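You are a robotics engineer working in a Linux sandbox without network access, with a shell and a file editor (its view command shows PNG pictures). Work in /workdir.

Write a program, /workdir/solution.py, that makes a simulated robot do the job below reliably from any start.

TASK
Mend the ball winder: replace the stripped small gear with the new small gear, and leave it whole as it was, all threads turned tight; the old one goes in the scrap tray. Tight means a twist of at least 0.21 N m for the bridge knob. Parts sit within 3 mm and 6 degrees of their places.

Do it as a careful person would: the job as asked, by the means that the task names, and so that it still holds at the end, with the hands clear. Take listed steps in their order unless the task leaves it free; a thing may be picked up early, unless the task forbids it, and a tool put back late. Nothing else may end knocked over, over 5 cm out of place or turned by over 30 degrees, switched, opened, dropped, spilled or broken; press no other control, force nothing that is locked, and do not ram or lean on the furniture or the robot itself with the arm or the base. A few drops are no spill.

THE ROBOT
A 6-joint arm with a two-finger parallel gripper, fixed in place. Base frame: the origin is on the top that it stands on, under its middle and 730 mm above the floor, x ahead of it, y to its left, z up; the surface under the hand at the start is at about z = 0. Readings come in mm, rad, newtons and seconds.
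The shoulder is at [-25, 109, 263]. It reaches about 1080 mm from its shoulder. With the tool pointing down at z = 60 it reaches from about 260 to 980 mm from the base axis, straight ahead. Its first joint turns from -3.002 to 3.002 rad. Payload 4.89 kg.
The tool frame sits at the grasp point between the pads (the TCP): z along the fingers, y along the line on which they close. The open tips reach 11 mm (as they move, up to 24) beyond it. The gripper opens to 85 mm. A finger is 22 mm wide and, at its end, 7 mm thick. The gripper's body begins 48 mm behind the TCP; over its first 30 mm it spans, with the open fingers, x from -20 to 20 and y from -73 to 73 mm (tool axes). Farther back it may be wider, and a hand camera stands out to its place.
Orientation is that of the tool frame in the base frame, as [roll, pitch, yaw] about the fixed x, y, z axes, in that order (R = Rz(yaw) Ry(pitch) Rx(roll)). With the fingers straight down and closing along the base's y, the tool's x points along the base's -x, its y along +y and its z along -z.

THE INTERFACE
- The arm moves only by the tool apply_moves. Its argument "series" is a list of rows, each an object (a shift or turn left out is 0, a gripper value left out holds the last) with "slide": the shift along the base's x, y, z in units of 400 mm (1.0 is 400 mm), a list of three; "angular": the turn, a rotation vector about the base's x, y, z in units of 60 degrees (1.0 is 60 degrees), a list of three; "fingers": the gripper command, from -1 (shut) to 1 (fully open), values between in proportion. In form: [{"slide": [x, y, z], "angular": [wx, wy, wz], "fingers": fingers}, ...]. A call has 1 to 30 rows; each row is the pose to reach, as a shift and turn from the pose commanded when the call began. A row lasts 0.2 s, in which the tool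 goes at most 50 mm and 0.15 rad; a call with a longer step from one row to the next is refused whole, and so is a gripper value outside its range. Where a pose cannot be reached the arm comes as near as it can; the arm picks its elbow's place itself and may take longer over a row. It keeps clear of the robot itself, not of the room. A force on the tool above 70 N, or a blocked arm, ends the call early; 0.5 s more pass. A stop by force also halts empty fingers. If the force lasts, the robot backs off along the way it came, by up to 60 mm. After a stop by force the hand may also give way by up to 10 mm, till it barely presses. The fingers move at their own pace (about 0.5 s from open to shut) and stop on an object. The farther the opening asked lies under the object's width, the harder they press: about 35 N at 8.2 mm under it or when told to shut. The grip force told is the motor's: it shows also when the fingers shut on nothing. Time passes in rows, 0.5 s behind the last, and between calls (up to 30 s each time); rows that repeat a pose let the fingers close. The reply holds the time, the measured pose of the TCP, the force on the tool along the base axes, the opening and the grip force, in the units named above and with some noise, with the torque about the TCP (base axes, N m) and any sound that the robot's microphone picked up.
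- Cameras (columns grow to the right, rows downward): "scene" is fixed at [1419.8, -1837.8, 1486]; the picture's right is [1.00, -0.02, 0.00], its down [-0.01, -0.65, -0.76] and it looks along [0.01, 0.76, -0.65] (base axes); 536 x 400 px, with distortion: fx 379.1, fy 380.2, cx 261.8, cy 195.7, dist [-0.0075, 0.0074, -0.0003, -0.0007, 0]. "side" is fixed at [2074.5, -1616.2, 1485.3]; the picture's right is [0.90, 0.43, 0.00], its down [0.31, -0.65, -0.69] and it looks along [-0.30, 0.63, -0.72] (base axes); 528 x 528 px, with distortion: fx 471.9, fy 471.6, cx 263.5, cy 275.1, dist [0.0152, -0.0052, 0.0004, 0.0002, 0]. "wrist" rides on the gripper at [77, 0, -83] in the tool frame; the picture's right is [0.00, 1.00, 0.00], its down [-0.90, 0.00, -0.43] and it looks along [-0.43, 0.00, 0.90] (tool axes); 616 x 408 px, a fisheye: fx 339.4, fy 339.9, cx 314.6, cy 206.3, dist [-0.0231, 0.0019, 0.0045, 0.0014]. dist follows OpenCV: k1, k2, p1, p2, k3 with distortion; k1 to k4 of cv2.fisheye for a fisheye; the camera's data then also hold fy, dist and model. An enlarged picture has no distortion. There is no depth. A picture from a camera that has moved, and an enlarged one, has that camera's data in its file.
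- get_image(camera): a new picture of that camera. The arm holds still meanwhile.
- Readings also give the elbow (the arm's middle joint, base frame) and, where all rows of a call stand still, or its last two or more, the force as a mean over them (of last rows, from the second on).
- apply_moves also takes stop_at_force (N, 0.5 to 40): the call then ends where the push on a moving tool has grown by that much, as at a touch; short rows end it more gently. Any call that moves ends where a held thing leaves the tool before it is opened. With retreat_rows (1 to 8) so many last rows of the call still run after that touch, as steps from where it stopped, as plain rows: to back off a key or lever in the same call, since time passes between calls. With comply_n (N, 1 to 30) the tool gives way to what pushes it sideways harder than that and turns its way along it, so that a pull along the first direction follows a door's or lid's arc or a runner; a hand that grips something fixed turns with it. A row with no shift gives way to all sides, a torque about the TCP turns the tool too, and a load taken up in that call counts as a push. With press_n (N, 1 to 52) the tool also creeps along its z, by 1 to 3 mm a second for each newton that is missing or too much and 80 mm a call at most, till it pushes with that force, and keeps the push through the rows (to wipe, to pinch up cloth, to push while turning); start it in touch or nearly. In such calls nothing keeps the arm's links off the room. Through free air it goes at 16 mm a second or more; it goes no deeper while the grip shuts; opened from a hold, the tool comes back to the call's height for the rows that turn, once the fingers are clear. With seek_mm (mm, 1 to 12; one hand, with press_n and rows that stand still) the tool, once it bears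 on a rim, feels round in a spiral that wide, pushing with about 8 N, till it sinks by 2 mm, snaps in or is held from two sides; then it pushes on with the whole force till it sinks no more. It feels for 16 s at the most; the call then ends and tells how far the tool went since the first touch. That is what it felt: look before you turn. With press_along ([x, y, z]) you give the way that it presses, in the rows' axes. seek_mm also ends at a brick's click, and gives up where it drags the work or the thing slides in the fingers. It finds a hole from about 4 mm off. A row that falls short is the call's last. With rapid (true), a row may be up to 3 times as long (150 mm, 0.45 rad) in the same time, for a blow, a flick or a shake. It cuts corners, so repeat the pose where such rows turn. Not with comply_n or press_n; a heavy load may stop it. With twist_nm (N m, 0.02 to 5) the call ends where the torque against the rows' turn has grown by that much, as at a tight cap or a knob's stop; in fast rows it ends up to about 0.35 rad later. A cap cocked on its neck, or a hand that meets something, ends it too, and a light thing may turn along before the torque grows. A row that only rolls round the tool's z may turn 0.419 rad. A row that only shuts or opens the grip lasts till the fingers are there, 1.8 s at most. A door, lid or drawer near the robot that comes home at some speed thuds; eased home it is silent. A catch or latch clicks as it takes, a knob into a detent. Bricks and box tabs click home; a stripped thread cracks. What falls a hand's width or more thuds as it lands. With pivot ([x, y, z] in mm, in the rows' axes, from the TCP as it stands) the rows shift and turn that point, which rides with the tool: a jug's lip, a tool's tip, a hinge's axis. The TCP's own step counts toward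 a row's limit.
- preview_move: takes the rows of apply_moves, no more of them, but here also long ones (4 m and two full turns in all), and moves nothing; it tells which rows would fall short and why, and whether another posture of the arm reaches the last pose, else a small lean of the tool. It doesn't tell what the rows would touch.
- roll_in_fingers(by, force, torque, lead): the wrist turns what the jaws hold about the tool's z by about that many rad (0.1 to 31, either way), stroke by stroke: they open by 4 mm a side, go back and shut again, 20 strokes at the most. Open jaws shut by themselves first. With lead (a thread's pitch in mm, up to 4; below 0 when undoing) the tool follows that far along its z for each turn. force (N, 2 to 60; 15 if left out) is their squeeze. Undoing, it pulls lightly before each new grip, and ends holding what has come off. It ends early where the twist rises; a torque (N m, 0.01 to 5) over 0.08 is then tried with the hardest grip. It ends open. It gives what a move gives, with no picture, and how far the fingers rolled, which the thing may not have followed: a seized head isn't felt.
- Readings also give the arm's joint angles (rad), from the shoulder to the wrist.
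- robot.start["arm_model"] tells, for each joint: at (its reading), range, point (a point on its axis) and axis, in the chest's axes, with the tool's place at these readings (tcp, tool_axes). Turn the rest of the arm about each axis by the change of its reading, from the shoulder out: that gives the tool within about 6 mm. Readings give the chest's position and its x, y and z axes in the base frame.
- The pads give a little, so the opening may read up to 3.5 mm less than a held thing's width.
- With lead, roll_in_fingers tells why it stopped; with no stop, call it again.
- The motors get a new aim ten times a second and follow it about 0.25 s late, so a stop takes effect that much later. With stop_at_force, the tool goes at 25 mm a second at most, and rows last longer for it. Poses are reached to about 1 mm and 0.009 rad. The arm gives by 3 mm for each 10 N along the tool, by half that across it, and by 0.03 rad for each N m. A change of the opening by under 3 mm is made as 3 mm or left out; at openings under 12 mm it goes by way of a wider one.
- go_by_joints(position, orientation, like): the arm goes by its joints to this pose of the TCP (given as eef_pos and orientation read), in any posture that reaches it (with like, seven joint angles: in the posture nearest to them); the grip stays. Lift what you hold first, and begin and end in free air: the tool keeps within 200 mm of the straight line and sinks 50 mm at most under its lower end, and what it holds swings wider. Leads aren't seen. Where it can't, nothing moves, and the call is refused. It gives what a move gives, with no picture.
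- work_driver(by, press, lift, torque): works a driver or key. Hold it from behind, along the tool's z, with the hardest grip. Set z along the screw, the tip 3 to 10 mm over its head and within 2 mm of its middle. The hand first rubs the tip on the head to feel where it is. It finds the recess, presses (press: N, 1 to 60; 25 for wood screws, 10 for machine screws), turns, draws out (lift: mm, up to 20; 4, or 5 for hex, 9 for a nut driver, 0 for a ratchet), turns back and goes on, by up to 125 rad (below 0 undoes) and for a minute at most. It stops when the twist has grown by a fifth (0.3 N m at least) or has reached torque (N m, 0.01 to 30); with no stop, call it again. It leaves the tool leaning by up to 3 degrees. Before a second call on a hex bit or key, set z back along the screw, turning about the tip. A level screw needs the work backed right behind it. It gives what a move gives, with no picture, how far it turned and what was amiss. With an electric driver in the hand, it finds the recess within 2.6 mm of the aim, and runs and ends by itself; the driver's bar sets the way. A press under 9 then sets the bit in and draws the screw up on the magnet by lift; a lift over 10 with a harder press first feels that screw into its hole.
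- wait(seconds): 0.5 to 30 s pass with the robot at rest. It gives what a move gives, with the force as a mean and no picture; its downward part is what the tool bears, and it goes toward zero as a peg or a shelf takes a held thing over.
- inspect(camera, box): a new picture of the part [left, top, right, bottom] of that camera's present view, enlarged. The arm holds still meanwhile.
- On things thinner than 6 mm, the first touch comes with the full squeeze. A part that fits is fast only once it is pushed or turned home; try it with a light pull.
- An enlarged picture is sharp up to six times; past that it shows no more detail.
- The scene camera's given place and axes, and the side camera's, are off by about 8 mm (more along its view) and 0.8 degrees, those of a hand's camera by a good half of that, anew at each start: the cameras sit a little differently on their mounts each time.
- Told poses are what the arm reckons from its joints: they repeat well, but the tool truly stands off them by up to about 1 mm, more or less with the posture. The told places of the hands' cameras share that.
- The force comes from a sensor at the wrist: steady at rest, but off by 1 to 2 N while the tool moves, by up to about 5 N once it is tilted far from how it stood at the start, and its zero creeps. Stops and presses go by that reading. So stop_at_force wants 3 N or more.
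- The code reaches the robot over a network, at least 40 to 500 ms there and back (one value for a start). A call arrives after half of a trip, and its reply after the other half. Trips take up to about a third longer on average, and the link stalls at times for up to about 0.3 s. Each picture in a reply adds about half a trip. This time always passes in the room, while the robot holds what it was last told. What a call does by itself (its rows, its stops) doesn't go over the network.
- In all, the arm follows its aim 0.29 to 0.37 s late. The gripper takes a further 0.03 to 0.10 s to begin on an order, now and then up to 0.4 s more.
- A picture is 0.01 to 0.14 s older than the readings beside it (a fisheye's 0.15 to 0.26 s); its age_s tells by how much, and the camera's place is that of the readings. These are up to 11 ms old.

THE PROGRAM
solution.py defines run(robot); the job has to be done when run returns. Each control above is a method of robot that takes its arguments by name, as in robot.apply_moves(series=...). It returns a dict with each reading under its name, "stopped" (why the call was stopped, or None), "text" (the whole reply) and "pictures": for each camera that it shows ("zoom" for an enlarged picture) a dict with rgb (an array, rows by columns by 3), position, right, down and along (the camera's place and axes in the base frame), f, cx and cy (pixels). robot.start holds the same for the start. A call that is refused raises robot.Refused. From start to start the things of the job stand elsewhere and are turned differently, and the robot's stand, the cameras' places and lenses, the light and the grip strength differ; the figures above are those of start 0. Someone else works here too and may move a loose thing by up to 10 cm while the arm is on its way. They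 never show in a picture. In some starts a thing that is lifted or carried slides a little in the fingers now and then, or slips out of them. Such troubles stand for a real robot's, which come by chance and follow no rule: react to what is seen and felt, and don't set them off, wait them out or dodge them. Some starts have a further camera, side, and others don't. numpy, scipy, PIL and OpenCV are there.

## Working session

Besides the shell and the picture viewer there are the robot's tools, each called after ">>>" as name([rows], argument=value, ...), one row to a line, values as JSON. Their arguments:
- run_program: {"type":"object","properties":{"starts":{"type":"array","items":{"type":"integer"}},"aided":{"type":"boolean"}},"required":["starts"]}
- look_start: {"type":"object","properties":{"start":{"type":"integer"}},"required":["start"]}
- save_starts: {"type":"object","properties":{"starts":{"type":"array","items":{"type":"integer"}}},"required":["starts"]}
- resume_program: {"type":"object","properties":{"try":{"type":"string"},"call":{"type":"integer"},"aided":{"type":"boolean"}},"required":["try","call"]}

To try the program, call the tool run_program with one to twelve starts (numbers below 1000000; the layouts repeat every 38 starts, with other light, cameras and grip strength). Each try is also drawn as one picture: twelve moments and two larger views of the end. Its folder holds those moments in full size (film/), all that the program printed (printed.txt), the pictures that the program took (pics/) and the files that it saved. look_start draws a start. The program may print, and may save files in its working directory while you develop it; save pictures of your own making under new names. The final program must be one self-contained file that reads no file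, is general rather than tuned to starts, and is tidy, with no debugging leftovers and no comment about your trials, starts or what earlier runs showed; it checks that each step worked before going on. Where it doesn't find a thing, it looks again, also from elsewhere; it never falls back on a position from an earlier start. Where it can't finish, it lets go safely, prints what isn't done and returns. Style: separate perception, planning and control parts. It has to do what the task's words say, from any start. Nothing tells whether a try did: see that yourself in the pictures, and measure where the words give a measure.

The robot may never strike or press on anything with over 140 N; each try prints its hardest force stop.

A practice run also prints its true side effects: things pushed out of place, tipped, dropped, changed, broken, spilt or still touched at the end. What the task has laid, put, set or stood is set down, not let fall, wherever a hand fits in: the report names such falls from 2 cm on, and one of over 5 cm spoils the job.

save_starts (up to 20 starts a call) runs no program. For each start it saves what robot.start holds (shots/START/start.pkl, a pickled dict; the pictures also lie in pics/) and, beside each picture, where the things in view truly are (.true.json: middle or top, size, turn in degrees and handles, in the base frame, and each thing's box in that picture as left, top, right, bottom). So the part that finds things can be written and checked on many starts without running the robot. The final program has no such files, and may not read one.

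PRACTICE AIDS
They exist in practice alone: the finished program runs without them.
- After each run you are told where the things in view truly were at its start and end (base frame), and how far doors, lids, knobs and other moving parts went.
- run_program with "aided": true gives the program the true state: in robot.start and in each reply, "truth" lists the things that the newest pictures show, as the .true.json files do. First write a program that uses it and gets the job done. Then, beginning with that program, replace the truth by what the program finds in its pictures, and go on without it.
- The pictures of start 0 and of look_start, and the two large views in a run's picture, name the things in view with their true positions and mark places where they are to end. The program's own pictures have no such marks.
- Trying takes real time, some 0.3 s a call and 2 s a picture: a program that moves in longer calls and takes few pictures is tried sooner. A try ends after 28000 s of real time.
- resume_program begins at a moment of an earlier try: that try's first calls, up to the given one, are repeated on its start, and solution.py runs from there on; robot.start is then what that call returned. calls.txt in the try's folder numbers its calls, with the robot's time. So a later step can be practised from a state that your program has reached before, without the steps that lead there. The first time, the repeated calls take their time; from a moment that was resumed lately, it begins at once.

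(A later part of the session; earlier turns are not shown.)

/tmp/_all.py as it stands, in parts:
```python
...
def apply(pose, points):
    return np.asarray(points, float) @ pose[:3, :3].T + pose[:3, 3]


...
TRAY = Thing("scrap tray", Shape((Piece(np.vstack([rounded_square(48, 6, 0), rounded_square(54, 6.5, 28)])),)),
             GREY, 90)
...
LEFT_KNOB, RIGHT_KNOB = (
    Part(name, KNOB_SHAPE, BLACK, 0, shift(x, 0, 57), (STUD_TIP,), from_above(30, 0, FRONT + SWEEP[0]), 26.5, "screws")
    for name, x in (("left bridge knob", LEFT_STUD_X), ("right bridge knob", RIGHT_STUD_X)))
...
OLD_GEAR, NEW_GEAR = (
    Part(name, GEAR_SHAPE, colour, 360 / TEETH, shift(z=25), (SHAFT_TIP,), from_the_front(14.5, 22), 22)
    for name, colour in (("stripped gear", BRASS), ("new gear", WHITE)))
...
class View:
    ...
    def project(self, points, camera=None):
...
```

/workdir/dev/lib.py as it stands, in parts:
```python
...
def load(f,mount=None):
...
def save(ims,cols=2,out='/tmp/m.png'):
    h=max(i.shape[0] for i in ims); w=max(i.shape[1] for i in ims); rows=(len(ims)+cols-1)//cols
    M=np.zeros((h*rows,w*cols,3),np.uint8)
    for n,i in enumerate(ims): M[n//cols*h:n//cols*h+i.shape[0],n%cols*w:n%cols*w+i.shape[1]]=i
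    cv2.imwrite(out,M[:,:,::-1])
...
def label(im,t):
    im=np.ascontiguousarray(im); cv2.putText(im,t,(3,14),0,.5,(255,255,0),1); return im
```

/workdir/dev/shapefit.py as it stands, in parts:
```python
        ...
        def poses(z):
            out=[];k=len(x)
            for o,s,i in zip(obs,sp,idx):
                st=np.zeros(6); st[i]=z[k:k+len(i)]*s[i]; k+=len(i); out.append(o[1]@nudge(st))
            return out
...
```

```bash
cd /workdir && cat src/g_job.py src/z_debug.py; cat dev/lib.py dev/ed.py dev/build.sh dev/lg.sh dev/show.py
```

```text
class Mender:
    """The job, step by step. A step that fails raises Trouble."""

    ATTEMPTS = 6
    TIGHT = 0.38   # N m

    def __init__(self, robot):
        self.arm = Arm(robot)
        self.eyes = Eyes(self.arm)
        self.scene = Scene()
        self.planner = Planner(robot.start, self.scene)
        self.part, self.held = None, None   # what is between the fingers, and its pose in the tool frame

    # ---- Getting about and looking ----

    def travel(self, goal, opening=None):
        load = hand(round(max(self.arm.opening, opening or 0))).skin
        if self.part:
            load = np.vstack([load, apply(self.held, self.part.shape.skin)])
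        self.arm.follow(self.planner.route(self.arm.pose, goal, load), CAREFUL if self.part else BRISK, opening)
        if distance(self.arm.pose, goal) > 3 and self.arm.creep(goal):
            raise Trouble("the hand met something on its way")

    def tour(self, poses):
        """Pictures from each of the poses that there is."""
        for pose in poses:
            if pose is not None:
                self.travel(pose, None if self.part else FULL_OPENING)
                yield self.eyes.look()

    def survey(self):
        """Find the winder, calibrate the camera on it, and find the mat, the new gear and the tray."""
        for view in self.tour(self.planner.lookouts()):
            fits = [calibrate([view], guess, LEVEL) for guess in candidates(Plan(view), self.scene, WINDER)]
            fit = max(fits, key=lambda fit: fit.support, default=None)
            if fit and fit.support > 0.65:
                break
        else:
            raise Trouble("the winder was not found")
        self.scene.put(WINDER, fit.pose)
        self.scene.fixtures = [(BACKDROP, fit.pose)]
        for part in (*COVERING, OLD_GEAR):
            self.scene.put(part, self.scene.home(part))
        overviews = list(self.tour(self.planner.overviews()[:2]))
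        views = overviews + list(self.tour(self.planner.sides()))
        fit = calibrate(views, fit.pose, LEVEL)
        if fit.support < SURE:
            raise Trouble("the pictures of the winder do not agree")
        self.eyes.mount = fit.mount
        self.scene.put(WINDER, fit.pose)
        self.scene.map_mat(overviews)
        for thing in (NEW_GEAR, TRAY):
            if not any(self.spot(view, thing) for view in overviews):
                self.find(thing)

    def spot(self, view, thing):
        """Look for a thing in a picture: where it was, on its post, and all over. Tells whether it is there."""
        guess = self.scene.poses.get(thing)
        looks = [lambda: search(view, self.scene, thing)]
        if isinstance(thing, Part) and not (thing is NEW_GEAR and self.scene.is_home(OLD_GEAR)):
            looks.insert(0, lambda: sight_on_post([view], self.scene, thing, self.scene.height_on_post(thing) or 0))
        if guess is not None and self.scene.height_on_post(thing) is None:
            looks.insert(0, lambda: sight([view], self.scene, thing, guess))
        for look in looks:
            fit = look()
            if fit.support > SURE:
                self.scene.put(thing, fit.pose)
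                return True
        return False

    def find(self, thing, near=None):
        """Look for a thing from several places, first above the point where it is thought to be."""
        above = [] if near is None else [self.planner.viewpoint(near, 300)]
        if not any(self.spot(view, thing) for view in self.tour(above + self.planner.overviews())):
            raise Trouble(f"the {thing.name} was not found")

    def locate(self, thing):
        """Bring a thing's pose up to date from where the hand is. Tells whether it is still where it was."""
        before, view = self.scene.poses[thing], self.eyes.look()
        if self.scene.height_on_post(thing) is not None and not self.spot(view, WINDER):
            self.find(WINDER, origin(self.scene.poses[WINDER]))
            return False
        if not self.spot(view, thing):
            self.find(thing, origin(before))
            return False
        return distance(before, self.scene.poses[thing]) < 5

    def check_hold(self, view):
        """Bring the pose of the part between the fingers up to date."""
        zoom = self.eyes.zoom(view, self.part.shape, self.arm.pose @ self.held)
        fit = sight_in_hand([zoom, view], self.scene, self.part, self.held)
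        if not self.arm.holds(self.part) or fit.support < SURE:
            raise Trouble("it does not sit in the fingers as it should")
        self.held = fit.pose

    # ---- Taking and letting go ----

    def reach_for(self, part):
        """Bring the open fingers round a part, following it if it is moved meanwhile."""
        for _ in range(self.ATTEMPTS):
            if part not in self.scene.poses:
                self.find(part)
            grasp = self.planner.grasp(part)
            self.travel(standoff(self.scene.poses[part] @ grasp), part.opening)
            if not self.locate(part):
                continue
            tool = self.scene.poses[part] @ grasp
            self.arm.follow([standoff(tool)], CAREFUL)
            self.arm.creep(tool)
            if distance(self.arm.pose, tool) < 2.5:
                view = self.eyes.look()
                fit = sight([self.eyes.zoom(view, part.shape, self.scene.poses[part]), view], self.scene, part,
                            self.scene.poses[part])
                if fit.support > SURE and distance(fit.pose @ grasp, tool) < 3:
                    self.scene.put(part, fit.pose)
                    self.arm.creep(fit.pose @ grasp, step=FEELING)
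                    return
            self.arm.follow([standoff(tool)], CAREFUL)
        raise Trouble("the hand does not get round it")

    def take(self, part):
        """Grip a part and lift it clear of its post or of the ground."""
        self.reach_for(part)
        height = self.scene.height_on_post(part)
        self.held = inverse(self.arm.pose) @ self.scene.poses[part]
        if part.joint == "screws" and height is not None:
            height += self.unscrew(part)
        else:
            self.arm.grip(0)
        if not self.arm.holds(part):
            raise Trouble("the fingers missed it")
        self.part, self.held[1, 3] = part, 0.0
        del self.scene.poses[part]
        if height is None:
            self.arm.follow([raised(self.arm.pose, HEADROOM + 3)], GUARDED)
            self.check_hold(self.eyes.look())
            return
        if part.joint == "snaps" and self.arm.push(14 * UP, stop_at_force=24):
            raise Trouble("it does not pop off")
        clear = part.tips[0] + HEADROOM - part.home[2, 3]
        while self.above_home() < clear - 4:
            if self.arm.creep(raised(self.arm.pose, clear - self.above_home()), 12):
                raise Trouble("it does not come off")
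            self.check_hold(self.eyes.look())

    def release(self):
        """Open the fingers and draw them back."""
        part, self.part = self.part, None
        self.scene.put(part, self.arm.pose @ self.held)
        self.arm.grip(part.opening)
        self.arm.follow([standoff(self.arm.pose)], CAREFUL / 2)

    def set_down(self, place):
        """Lower the held part, which hangs over the place, until it stands; then let go."""
        part, tool = self.part, place @ inverse(self.held)
        if self.arm.creep(raised(tool, 5)) or not self.arm.creep(raised(tool, -14), 4, FEELING):
            raise Trouble("it did not come to stand where expected")
        self.release()
        self.scene.put(part, shift(*origin(place)) @ turn("z", heading(self.scene.poses[part])))
        self.locate(part)

    def park(self):
        place = self.planner.parking(self.part, self.held)
        self.travel(raised(place, HEADROOM + 3) @ inverse(self.held))
        self.check_hold(self.eyes.look())
        self.arm.follow([raised(place, HEADROOM + 3) @ inverse(self.held)], GUARDED)
        self.set_down(place)

    def scrap(self):
        part = self.part
        for _ in range(self.ATTEMPTS):
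            place = self.planner.place_in_tray(part, self.held)
            self.travel(standoff(raised(place, 40) @ inverse(self.held)))
            if self.locate(TRAY):
                break
        else:
            raise Trouble("the scrap tray does not stay put")
        self.check_hold(self.eyes.look())
        place = self.planner.place_in_tray(part, self.held)
        self.travel(raised(place, 40) @ inverse(self.held))
        self.set_down(place)
        if not self.in_tray(part):
            raise Trouble("it is not in the scrap tray")

    def in_tray(self, part):
        middle = apply(inverse(self.scene.poses[TRAY]) @ self.scene.poses[part], part.shape.middle)
        return np.abs(middle[:2]).max() < 35 and middle[2] < 35

    # ---- Putting parts on ----

    def line_up(self, tip, spin):
        """Hold the part right over its post, a little above the tip."""
        def aim():
            gap = tip + HEADROOM - self.part.home[2, 3]
            return raised(self.scene.home(self.part), gap) @ spin @ inverse(self.held)

        if tip == self.part.tips[0]:
            self.travel(aim())
        for _ in range(self.ATTEMPTS):
            if distance(self.arm.pose, aim()) > 3 and self.arm.creep(aim()):
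                raise Trouble("it met something over its post")
            view = self.eyes.look()
            self.check_hold(view)
            self.scene.put(self.part, self.arm.pose @ self.held)
            seen = sight([view], self.scene, WINDER, self.scene.poses[WINDER])
            del self.scene.poses[self.part]
            if seen.support < SURE:
                raise Trouble("the winder is not where it was")
            self.scene.put(WINDER, seen.pose)
            small = distance(self.arm.pose, aim()) < 2 and angle(self.arm.pose, aim()) < 1.5
            self.arm.creep(aim(), step=FEELING)
            if small:
                return
        raise Trouble("it does not line up with its post")

    def above_home(self):
        return origin(inverse(self.scene.home(self.part)) @ self.arm.pose @ self.held)[2]

    def slide_on(self, rest):
        """Lower the held part on its post, giving way to the side, till it bears at most `rest` above its home."""
        unloaded, sought = self.arm.force, 0
        for _ in range(25):
            height = self.above_home()
            near = min(abs(height + self.part.home[2, 3] - tip) for tip in self.part.tips) < HEADROOM + 2
            slow = near or height < rest + 14
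            depth = 18 if slow else min(height - rest - 10, 45)
            aside = (self.arm.force - unloaded) * [1, 1, 0]
            if np.linalg.norm(aside) > 2:
                self.arm.push(0.12 * aside)
            if not self.arm.push(-depth * UP, FEELING if slow else GUARDED, stop_at_force=7):
                continue
            if self.above_home() < rest:
                return
            if height - self.above_home() < 1.5:
                sought += 1
                if sought > 2:
                    break
                self.arm.seek()
        raise Trouble("it does not go down on its post")

    def snap_on(self):
        for depth in (7, 2, 2):
            self.arm.push(-depth * UP, 1.0)
            if "snap" in self.arm.sounds:
                break
        self.arm.push(origin(self.arm.pose) - origin(self.arm.aim))
        if "snap" not in self.arm.sounds:
            raise Trouble("it does not snap home")

    def put_on(self):
        part = self.part
        spin = turn("z", np.ptp(SWEEP)) if part.joint == "screws" else LEVEL
        if part.period < 360:
            off = heading(part.grasp @ self.held)
            self.held = self.held @ turn("z", -part.period * round(off / part.period) if part.period else -off)
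        for tip in part.tips:
            self.line_up(tip, spin)
        self.arm.sounds = ""
        self.slide_on({"slides": 2.0, "snaps": 3.5, "screws": 10.0}[part.joint])
        if part.joint == "snaps":
            self.snap_on()
        if part.joint == "screws":
            self.screw_on(part)
        self.release()
        self.scene.put(part, self.scene.home(part))
        if not self.locate(part) or not self.scene.is_home(part):
            raise Trouble("it does not sit in its place")

    # ---- The knobs ----

    def knob_hand(self, centre, azimuth):
        return shift(*centre) @ facing(heading(self.scene.poses[WINDER]) + FRONT + azimuth)

    def regrip(self, knob, centre, azimuth):
        """Open the fingers, swing them round the knob to an azimuth, and shut them."""
        here, there = moved(self.arm.aim, centre - origin(self.arm.aim)), self.knob_hand(centre, azimuth)
        self.arm.run(self.arm.aim, [here] * 2 + spaced([here, there], BRISK, 0.4) + [there], knob.opening - 2)
        self.arm.grip(0)
        if not self.arm.holds(knob):
            raise Trouble("the fingers missed it")

    def stroke(self, centre, azimuth, load=0.0, **limits):
        """Turn the gripped knob to an azimuth, then pull it by `load` mm of the arm's give."""
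        goal = self.knob_hand(centre, azimuth)
        rows = spaced([self.arm.aim, goal], BRISK, 0.4) + [raised(goal, load)] * 3
        return self.arm.run(self.arm.aim, rows, **limits)

    def unscrew(self, knob):
        """Turn a knob off its stud; gives the height that it has gained."""
        self.arm.aim = self.arm.pose
        centre, unloaded, start = origin(self.arm.pose), self.arm.force, self.arm.pose
        lead = THREAD_PITCH * np.ptp(SWEEP) / 360
        for _ in range(30):
            self.regrip(knob, centre, SWEEP[0])
            centre = centre + lead * UP
            self.stroke(centre + 0.5 * UP, SWEEP[1], load=3.0)
            if self.arm.pose[2, 3] > centre[2] + 2.2 and self.arm.force[2] > unloaded[2] - 2.5:
                return self.arm.pose[2, 3] - start[2, 3]
        raise Trouble("it does not come off its stud")

    def screw_on(self, knob):
        """Turn the held knob, which rests on its stud, down to the bridge and tight."""
        lead = THREAD_PITCH * np.ptp(SWEEP) / 360
        centre, unloaded = origin(self.arm.pose), self.arm.force
        self.arm.push(-UP)
        self.stroke(centre - (lead + 1) * UP, SWEEP[0], load=4.0)
        if self.arm.force[2] > unloaded[2] - 3:
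            raise Trouble("its thread does not take")
        centre = centre - lead * UP
        for _ in range(25):
            self.regrip(knob, centre, SWEEP[1])
            centre = centre - lead * UP
            if self.stroke(centre - 0.5 * UP, SWEEP[0], twist_nm=0.15):
                break
        if abs(self.above_home()) > 2.5:
            raise Trouble("it did not come down to the bridge")
        centre, tight = origin(self.arm.pose), 0
        for _ in range(5):
            there = self.knob_hand(centre, 125)
            self.arm.grip(knob.opening - 2)
            self.arm.run(self.arm.pose, spaced([self.arm.pose, there], BRISK, 0.4) + [there])
            stopped = self.arm.call("roll_in_fingers", by=1.2, force=60, torque=self.TIGHT, lead=THREAD_PITCH)
            tight = tight + 1 if "torque asked" in stopped else 0
            if tight == 2:
                return
        raise Trouble("it does not get tight")

    # ---- The whole job ----

    def recover(self, part):
        """After a trouble: set down what is still held, get the hand clear, and see where the part is."""
        if self.part and self.arm.holds(part):
            near = np.hypot(*origin(inverse(self.scene.home(part)) @ self.arm.pose @ self.held)[:2]) < 15
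            rise = part.tips[0] + HEADROOM - part.home[2, 3] - self.above_home() if near else HEADROOM
            self.arm.creep(raised(self.arm.pose, max(rise, 0)), 12)
            self.park()
            return
        near = origin(self.scene.poses[part] if part in self.scene.poses else self.arm.pose @ self.held)
        self.part = None
        self.arm.grip(part.opening)
        self.arm.follow([standoff(self.arm.pose)], CAREFUL / 2)
        self.find(part, near * [1, 1, 0])

    def move(self, part, deliver):
        """Take a part and deliver it, trying anew after each trouble."""
        for attempt in range(self.ATTEMPTS):
            try:
                if attempt:
                    self.recover(part)
                self.take(part)
                deliver()
                return
            except Trouble as trouble:
                print(f"{part.name}: {trouble}")
        raise Trouble(f"the {part.name} could not be moved")

    def mend(self):
        self.survey()
        for part in COVERING:
            self.move(part, self.park)
        self.move(OLD_GEAR, self.scrap)
        for part in (NEW_GEAR, *reversed(COVERING)):
            self.move(part, self.put_on)
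        self.travel(self.planner.viewpoint(apply(self.scene.poses[WINDER], (45, 0, 30)), 400))


def run(robot):
    mender = Mender(robot)
    try:
        mender.mend()
        print("The winder is mended.")
    except Trouble as trouble:
        print(f"Not done: {trouble}.")


# ---------------- development only ----------------
import pickle, time, traceback
np.set_printoptions(precision=1, suppress=True, linewidth=220)
NAMES = {CAP: 'end cap', CONE: 'winding cone', PLATTER: 'platter', CRANK: 'winder crank', LEFT_KNOB: 'bridge knob', RIGHT_KNOB: 'bridge knob',
         BRIDGE: 'gear bridge', OLD_GEAR: 'stripped small gear', NEW_GEAR: 'new small gear', TRAY: 'winder scrap', WINDER: 'ball winder base'}
CENTRES = {CAP: (0, 0, 8), CONE: (0, 0, 42), PLATTER: (0, 0, 5), CRANK: (0, -22.5, 24.5), LEFT_KNOB: (0, 0, 9), RIGHT_KNOB: (0, 0, 9), BRIDGE: (56, 0, 5),
           OLD_GEAR: (0, 0, 18), NEW_GEAR: (0, 0, 18), TRAY: (0, 0, 4), WINDER: (45, 0, 83.5)}
class D: truth = []; n = 0; calls = 0; m = None; log = None; last = ''; clock = 0
def log(*a):
    print(f'[{D.calls} {D.clock:.0f}s]', *a, file=D.log, flush=True)
def six(T): return np.r_[T[:3, 3], np.degrees(Rotation.from_matrix(T[:3, :3]).as_rotvec())]
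def versus(thing, pose):
    c = apply(pose, CENTRES[thing])
    L = [t for t in D.truth if t['name'] in (NAMES[thing], thing.name)]
    if not L: return f'at {c} lean {lean(pose):.1f} (no truth)'
    t = min(L, key=lambda t: np.linalg.norm(c - (t.get('centre') or t['top'])))
    return f"at {c} err {c - (t.get('centre') or t['top'])} yaw {heading(pose):.1f}/{t['yaw']} lean {lean(pose):.1f}/{t.get('tilt')}"
class Spy:
    def __init__(s, r): s.r = r; s.start = r.start; s.Refused = r.Refused
    def __getattr__(s, name):
        def f(**k):
            o = getattr(s.r, name)(**k); D.calls += 1; D.clock = o.get('clock', D.clock)
            if o.get('pictures'): D.truth = o.get('truth') or []
            if name in ('apply_moves', 'roll_in_fingers', 'wait'):
                opts = {a: b for a, b in k.items() if a != 'series'}
                log('    .', name[:5], len(k.get('series', ())), opts or '', 'p', np.array(o['eef_pos']), 'f', np.array(o.get('mean force') or o['ft_force']), 'tz', o['torque'][2], 'w', o['width'], o['gripper_force'], o.get('heard') or '', (o['stopped'] or '')[:90],
                    'REACH' if 'out of reach' in o['text'] else '')
            return o
        return f
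def wrap(owner, name, after=None, before=None):
    old = getattr(owner, name) if not isinstance(owner, dict) else owner[name]
    def new(*a, **k):
        if before: before(*a, **k)
        r = old(*a, **k)
        if after: after(r, *a, **k)
        return r
    owner.__setitem__(name, new) if isinstance(owner, dict) else setattr(owner, name, new)
def state():
    m = D.m
    return dict(poses={t.name: p for t, p in m.scene.poses.items()}, part=m.part and m.part.name, held=m.held, mount=m.eyes.mount,
                fixtures=[p for _, p in m.scene.fixtures], mat=np.packbits(m.scene.mat))
def keep(v, *a):
    D.n += 1; D.last = f'v_{D.calls:04d}'
    pic = dict(jpg=cv2.imencode('.jpg', v.rgb, [1, 97, cv2.IMWRITE_JPEG_SAMPLING_FACTOR, cv2.IMWRITE_JPEG_SAMPLING_FACTOR_444])[1], told=v.told, focal=v.focal, centre=v.centre, fisheye=v.fisheye, tool=v.tool, opening=v.opening, truth=D.truth, **state())
    pic['mat'] = None if D.n % 10 else pic['mat']
    pickle.dump(pic, open(D.last + '.pk', 'wb'))
wrap(Eyes, 'look', keep); wrap(Eyes, 'zoom', keep)
G = globals()
wrap(G, 'sight', lambda r, views, scene, thing, guess: log('  sight', D.last, thing.name, f'{r.support:.2f}', 'moved', origin(r.pose) - origin(guess), versus(thing, r.pose)))
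wrap(G, 'sight_on_post', lambda r, views, scene, thing, h=0: log('  onpost', D.last, thing.name, f'{r.support:.2f}', six(inverse(scene.home(thing)) @ r.pose), versus(thing, r.pose)))
wrap(G, 'sight_in_hand', lambda r, views, scene, thing, held: log('  inhand', D.last, thing.name, f'{r.support:.2f}', 'slid', six(shift(z=-15) @ r.pose @ inverse(held) @ shift(z=15)), versus(thing, views[0].tool @ r.pose)))
wrap(G, 'search', lambda r, view, scene, thing: log('  SEARCH', D.last, thing.name, f'{r.support:.2f}', versus(thing, r.pose)))
wrap(G, 'calibrate', lambda r, views, *a: log('  calibrate', len(views), f'{r.support:.2f}', six(r.mount), versus(WINDER, r.pose)))
for name in ('take', 'park', 'scrap', 'put_on', 'recover', 'find', 'unscrew', 'screw_on', 'slide_on'):
    wrap(Mender, name, before=lambda m, *a, name=name: log(name.upper(), *[getattr(x, 'name', x) for x in a], m.part.name if m.part else ''))
wrap(Planner, 'parking', lambda r, p, part, held: log('  spot', part.name, six(r)))
_init = Trouble.__init__
def _trouble(s, *a): _init(s, *a); log('TROUBLE', *a, '<-', '/'.join(f.name for f in traceback.extract_stack()[-7:-1] if f.name != 'new'))
Trouble.__init__ = _trouble
wrap(Mender, '__init__', lambda r, m, robot: setattr(D, 'm', m))
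def _stat(m, part, near=None):
    pass
_find = Mender.find
def find(m, thing, near=None):
    if isinstance(thing, Part) and near is not None and 'truth' in m.arm.robot.start:
        for v in m.tour([m.planner.viewpoint(near, 300)] + m.planner.overviews()[:3]):
            L = [t for t in D.truth if t['name'] == NAMES[thing]]
            log('LANDED', thing.name, [(t['centre'], t['yaw'], t['tilt']) for t in L])
            if any(t['tilt'] > 10 for t in L): D.bad = True
        if getattr(D, 'bad', 0): raise SystemExit
    return _find(m, thing, near)
Mender.find = find
_run = run
def run(robot):
    D.log = open('log.txt', 'w'); t = time.process_time()
    try: _run(Spy(robot))
    except SystemExit: pass
    log('cpu', time.process_time() - t)
import glob,pickle,sys,time
_src=''.join(open(f).read() for f in sorted(glob.glob('/workdir/src/[a-y]_*.py')))
open('/tmp/_all.py','w').write(_src)
exec(compile(_src,'/tmp/_all.py','exec'))
np.set_printoptions(precision=2,suppress=True,linewidth=200)
THINGS={t.name:t for t in (WINDER,TRAY,*COVERING,OLD_GEAR,NEW_GEAR)}
def load(f,mount=None):
    d=pickle.load(open(f,'rb'))
    if f.endswith('.pkl'):
        T=shift(*d['eef']); T[:3,:3]=d['R']; v=View(d,T,d['width'],np.eye(4) if mount is None else mount)
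    else:
        c=d['told']; P=dict(rgb=cv2.imdecode(d['jpg'],1),position=c[:3,3],right=c[:3,0],down=c[:3,1],along=c[:3,2],f=d['focal'][0],fy=d['focal'][1],cx=d['centre'][0],cy=d['centre'][1],dist=d['fisheye'],model='fisheye' if d['fisheye'] else None)
        v=View(P,d['tool'],d['opening'],d['mount'] if mount is None else mount)
        sc=v.scene=Scene(); sc.poses={THINGS[n]:p for n,p in d['poses'].items()}; sc.fixtures=[(BACKDROP,p) for p in d['fixtures']]
        v.part=THINGS.get(d['part']); v.held=d['held']
        if WINDER in sc.poses: paint(sc.mat,cells(apply(sc.fixtures[0][1] if sc.fixtures else sc.poses[WINDER],[(x,y,0) for x in (-390,490) for y in (-210,120)])),1)
    v.truth=d.get('truth'); v.name=f; v.extra=d; return v
def six(T): return np.r_[T[:3,3],np.degrees(Rotation.from_matrix(T[:3,:3]).as_rotvec())]
def overlay(v,items,k=2,others=()):
    im=cv2.resize(v.rgb,None,fx=k,fy=k,interpolation=cv2.INTER_CUBIC)
    for i,(s,p) in enumerate(items):
        if all(pc.rough for pc in s.pieces) and not s.marks: continue
        pts,_=edge_points(v,s,p,[*items[:i],*items[i+1:],*others])
        for q in v.project(apply(p,pts)): cv2.circle(im,tuple(np.int32(((q+.5)*k-.5)*16)),12,(0,255,255),-1,cv2.LINE_AA,4)
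    return im
def save(ims,cols=2,out='/tmp/m.png'):
    h=max(i.shape[0] for i in ims); w=max(i.shape[1] for i in ims); rows=(len(ims)+cols-1)//cols
    M=np.zeros((h*rows,w*cols,3),np.uint8)
    for n,i in enumerate(ims): M[n//cols*h:n//cols*h+i.shape[0],n%cols*w:n%cols*w+i.shape[1]]=i
    cv2.imwrite(out,M[:,:,::-1])
def true(v,name): return [t for t in v.truth or [] if t['name']==name]
def label(im,t):
    im=np.ascontiguousarray(im); cv2.putText(im,t,(3,14),0,.5,(255,255,0),1); return im
def sub(f,a,b,n=1):
    f='/workdir/src/'+f; s=open(f).read(); assert s.count(a)>=1,(f,a); open(f,'w').write(s.replace(a,b,n))
def span(f,a,z,b):
    """replace from the start of a up to (not including) z"""
    f='/workdir/src/'+f; s=open(f).read(); i=s.index(a); j=s.index(z,i) if z else len(s); open(f,'w').write(s[:i]+b+s[j:])
#!/bin/bash
cd /workdir
if [ "$1" = final ]; then cat src/[a-y]_*.py > solution.py; else cat src/[a-z]_*.py > solution.py; fi
python3 -m pyflakes solution.py 2>/dev/null; python3 -c "import runpy; runpy.run_path('solution.py')"; wc -l solution.py
#!/bin/bash
# lg.sh run from to : compact log
awk -v a=$2 -v b=$3 '{n=substr($1,2)+0} n>=a && n<=b' /workdir/runs/$1/log.txt | sed -e 's/; the commanded pos.*//; s/; the comm.*//; s/the force on the tool changed by as much as was asked/GUARD/; s/stop_at_force/sf/; s/  */ /g; s/ \. apply//' | cut -c1-${4:-175}
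# usage: show.py rundir n1 n2 ... ; shows the saved views with the believed poses
exec(open('/workdir/dev/lib.py').read())
ims=[]
for a in sys.argv[1:]:
    if not a.isdigit(): run=glob.glob(f'/workdir/runs/{a}')[0]; continue
    v=load(f'{run}/v_{int(a):04d}.pk'); items=v.scene.solids()+([(v.part.shape,v.tool@v.held)] if v.part else [])
    im=overlay(v,items,k=1) if v.fisheye else cv2.resize(overlay(v,items,k=1),(408,408),interpolation=cv2.INTER_AREA)
    ims.append(label(im,run.split('/')[-1]+' '+a))
save(ims,min(3,len(ims)))
```

```bash
cd /workdir && ls runs | tr '\n' ' '; du -sh runs; python3 dev/show.py 024_start0 86 93 97 024_start1 274 276 022_start0 54; python3 - <<'E'
exec(open('/workdir/dev/lib.py').read())
v=load('runs/024_start0/v_0097.pk')
for t in v.truth: print(t)
E
```

```text
003_start0 004_start0 005_start0 006_start0 007_start0 008_start0 009_start0 010_start0 011_start8 012_start8 013_start8 014_start8 015_start8 016_start8 017_start8 018_start8 019_start8 020_start8 021_start1 021_start10 021_start11 021_start12 021_start13 021_start2 021_start3 021_start4 021_start5 021_start6 021_start7 021_start9 022_start0 022_start2 022_start21 023_start1 023_start21 023_start3 023_start4 023_start5 023_start6 023_start7 023_start8 024_start0 024_start1 024_start10 024_start11 024_start12 024_start13 024_start14 024_start15 024_start16 024_start17 024_start2 024_start9 809M	runs
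{'name': 'wooden gear', 'centre': [265.0, 525.0, 58.0], 'size': [135.0, 135.0, 47.0], 'yaw': 90.0, 'tilt': 0, 'foot_top_z': [34.0, 81.0]}
{'name': 'new small gear', 'centre': [453.0, 254.0, 27.0], 'size': [53.0, 53.0, 36.0], 'yaw': -142.0, 'tilt': 0, 'foot_top_z': [9.0, 45.0]}
{'name': 'gear bridge', 'centre': [265.0, 486.0, 61.0], 'size': [280.0, 44.0, 10.0], 'yaw': 90.0, 'tilt': 0, 'foot_top_z': [56.0, 66.0]}
{'name': 'platter', 'centre': [260.0, 237.0, 14.0], 'size': [58.0, 58.0, 10.0], 'yaw': 90.0, 'tilt': 0, 'foot_top_z': [9.0, 19.0]}
{'name': 'winding cone', 'centre': [214.0, 765.0, 27.0], 'size': [44.0, 42.0, 84.0], 'yaw': -11.0, 'tilt': 95, 'foot_top_z': [-6.0, 60.0]}
{'name': 'bridge knob', 'centre': [265.0, 362.0, 75.0], 'size': [28.0, 28.0, 18.0], 'yaw': 90.0, 'tilt': 0, 'foot_top_z': [66.0, 84.0]}
{'name': 'bridge knob', 'centre': [265.0, 610.0, 75.0], 'size': [28.0, 28.0, 18.0], 'yaw': 90.0, 'tilt': 0, 'foot_top_z': [66.0, 84.0]}
{'name': 'winder crank', 'centre': [311.0, 730.0, 34.0], 'size': [22.0, 67.0, 49.0], 'yaw': 36.0, 'tilt': 93, 'foot_top_z': [3.0, 65.0]}
{'name': 'end cap', 'centre': [380.0, 224.0, 17.0], 'size': [22.0, 22.0, 16.0], 'yaw': 90.0, 'tilt': 0, 'foot_top_z': [9.0, 25.0]}
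{'name': 'stripped small gear', 'centre': [265.0, 430.0, 52.0], 'size': [53.0, 53.0, 36.0], 'yaw': 90.0, 'tilt': 0, 'foot_top_z': [34.0, 70.0]}
{'name': 'winder scrap', 'top': [371.0, 770.0, 13.0], 'size': [104.0, 104.0], 'yaw': 90.0}
{'name': 'scrap tray', 'centre': [371.0, 770.0, 23.0], 'size': [110.0, 110.0, 28.0], 'yaw': 90.0, 'tilt': 0, 'foot_top_z': [9.0, 37.0]}
{'name': 'ball winder kit board', 'centre': [310.0, 480.0, 5.0], 'size': [880.0, 330.0, 9.0], 'yaw': 90.0, 'tilt': 0, 'foot_top_z': [0.0, 9.0]}
{'name': 'ball winder base', 'centre': [265.0, 475.0, 93.0], 'size': [310.0, 144.0, 167.0], 'yaw': 90.0, 'tilt': 0, 'foot_top_z': [9.0, 176.0]}
```

View /tmp/m.png

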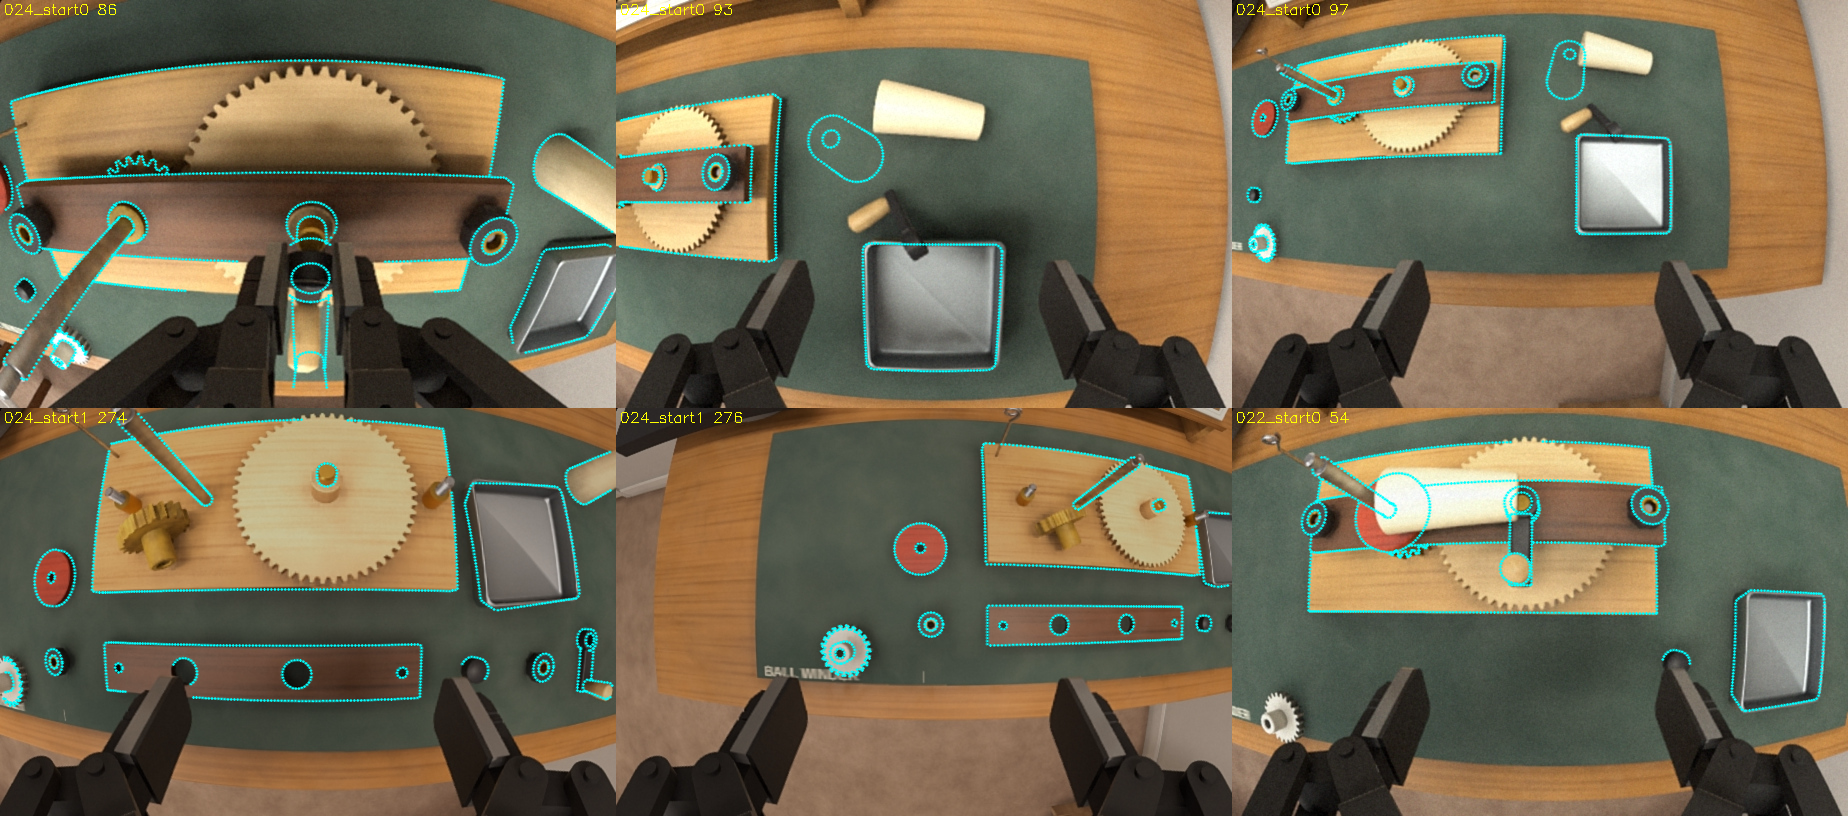

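```bash
cd /workdir && grep -h "sight v_.*\(knob\|tray\|gear\)" runs/024_start9/log.txt | cut -c1-90 | head -40; python3 - <<'E'
import pickle,numpy as np
np.set_printoptions(precision=2,suppress=True)
s=pickle.load(open('/workdir/shots/0/start.pkl','rb'))
m=s['arm_model']
for k in m: print(k,np.array(m[k]))
print(s['elbow'])
E
```

```text
[14 25s]   sight v_0014 new gear 0.80 moved [-0.2 -0.1  0. ] at [459.2 261.5  27. ] err [-
[14 25s]   sight v_0014 new gear 0.09 moved [-0.   0.1 -0. ] at [ 133.7 -196.9   18. ] err
[14 25s]   sight v_0014 scrap tray 0.12 moved [-7.5  0.6 -0. ] at [582.8 748.    4. ] err 
[14 25s]   sight v_0014 scrap tray 0.08 moved [-1.8 -1.  -0. ] at [582.6 740.4   4. ] err 
[14 25s]   sight v_0014 scrap tray 0.10 moved [-3.3 -0.9 -0. ] at [575.2 744.5   4. ] err 
[14 25s]   sight v_0014 scrap tray 0.08 moved [-3.8  0.1  0. ] at [  26.3 -256.3    4. ] e
[14 25s]   sight v_0014 scrap tray 0.09 moved [-0.  0.  0.] at [  45.9 -250.5    4. ] err 
[14 25s]   sight v_0014 scrap tray 0.01 moved [-0.  0.  0.] at [584.4 749.4   4. ] err [21
[14 25s]   sight v_0014 scrap tray 0.51 moved [-0.8 -0.7  0. ] at [368.7 768.4  13. ] err 
[14 25s]   sight v_0014 scrap tray 0.26 moved [ 0.5 -0.2  0. ] at [371.9 767.   13. ] err 
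[14 25s]   sight v_0014 scrap tray 0.25 moved [0.  0.2 0. ] at [369.5 771.3  13. ] err [-0
[14 25s]   sight v_0014 scrap tray 0.17 moved [ 1.5 -0.2 -0. ] at [372.9 768.9  13. ] err 
[14 25s]   sight v_0014 scrap tray 0.42 moved [-4.5 -0.  -0. ] at [ 566.5 1000.2    4. ] e
[14 25s]   sight v_0014 scrap tray 0.05 moved [-0. -0. -0.] at [ 565.1 1000.2    4. ] err 
[102 156s]   sight v_0102 right bridge knob 0.80 moved [-0.   0.2  0.3] at [264.  609.8  7
[166 283s]   sight v_0166 right bridge knob 0.89 moved [-0.3  0.2  0. ] at [271.7 860.2  1
[173 294s]   sight v_0173 left bridge knob 0.83 moved [ 0.4  0.4 -0.1] at [263.7 361.8  75
[237 422s]   sight v_0237 left bridge knob 0.92 moved [-0.3  0.   0. ] at [367.7 200.   18
[243 432s]   sight v_0243 gear bridge 0.90 moved [ 0.   0.4 -0.5] at [263.1 486.5  61.8] e
[257 454s]   sight v_0257 gear bridge 0.98 moved [-0.3 -0.9  0.1] at [403.8 487.1  14.1] e
[263 464s]   sight v_0263 stripped gear 0.83 moved [0.4 0.6 0.3] at [263.6 429.7  52.9] er
[271 480s]   sight v_0271 scrap tray 0.71 moved [-0.2 -0.7 -0.3] at [368.5 767.7  12.7] er
[279 490s]   sight v_0279 stripped gear 0.73 moved [-0.3  0.2  0.1] at [368.2 768.   30.8]
[281 494s]   sight v_0281 new gear 0.84 moved [-0.   0.3  0.2] at [459.2 261.9  27.3] err 
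[285 499s]   sight v_0285 new gear 0.83 moved [0.8 0.5 0.4] at [460.  262.3  27.7] err [-0
[306 538s]   sight v_0306 gear bridge 0.95 moved [ 0.2 -0.3 -0. ] at [403.9 486.8  14.1] e
[310 544s]   sight v_0310 gear bridge 0.99 moved [0.1 0.4 0.2] at [404.1 487.2  14.3] err 
[331 578s]   sight v_0331 left bridge knob 0.88 moved [-0.   0.1  0.1] at [367.6 200.1  18
[335 583s]   sight v_0335 left bridge knob 0.79 moved [-0.   0.1  0.3] at [367.6 200.2  18
[408 760s]   sight v_0408 right bridge knob 0.89 moved [0.7 0.3 0.1] at [272.4 860.5  18.1
[412 766s]   sight v_0412 right bridge knob 0.87 moved [-0.1  0.3  0.2] at [272.3 860.7  1
at [0.66 0.13 0.   1.68 1.81 1.57 0.67]
range [[-2.97  2.97]
 [-1.66  1.95]
 [ 0.    0.  ]
 [ 0.03  2.86]
 [-1.15  4.76]
 [-2.97  2.97]
 [-3.05  3.05]]
point [[ 60.    0.    0. ]
 [-24.8 108.9   0. ]
 [-24.8 108.9   0. ]
 [ 98.4  38.8 421.6]
 [399.2 272.9 330.2]
 [321.2 373.2 330.2]
 [400.2 434.6 230.3]]
axis [[ 0.    0.    1.  ]
 [-0.61  0.79  0.  ]
 [ 0.    0.    0.  ]
 [-0.61  0.79  0.  ]
 [ 0.61 -0.79  0.  ]
 [-0.79 -0.61 -0.  ]
 [ 0.   -0.   -1.  ]]
slides [False False False False False False False]
tcp [400.3 434.5  88.2]
tool_axes [[-1.  0. -0.]
 [ 0.  1. -0.]
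 [ 0. -0. -1.]]
[97.8, 38.9, 685.0]
```

```bash
cd /workdir && cat > /tmp/a.py <<'E'
exec(open('/workdir/dev/lib.py').read())
ims=[]
def crop(v,thing,pose,size=440):
    px=v.project(apply(pose,thing.shape.skin)); c=(px.min(0)+px.max(0))/2; h=0.65*np.ptp(px,axis=0).max()
    M=np.array([[size/2/h,0,size/2-c[0]*size/2/h],[0,size/2/h,size/2-c[1]*size/2/h]])
    im=cv2.warpAffine(v.rgb,M,(size,size),flags=cv2.INTER_CUBIC)
    im=np.uint8(255*(im/255.)**0.6)
    return im
for f,t in (('024_start9/v_0271',TRAY),('024_start0/v_0093',TRAY),('024_start9/v_0166',RIGHT_KNOB),('024_start9/v_0237',LEFT_KNOB),('024_start9/v_0335',LEFT_KNOB),('024_start9/v_0102',RIGHT_KNOB),('024_start9/v_0263',OLD_GEAR),('024_start9/v_0285',NEW_GEAR)):
    v=load(f'runs/{f}.pk'); ims.append(label(crop(v,t,v.scene.poses[t]),f))
save(ims,4)
E
python3 /tmp/a.py
```

```text
(no output)
```

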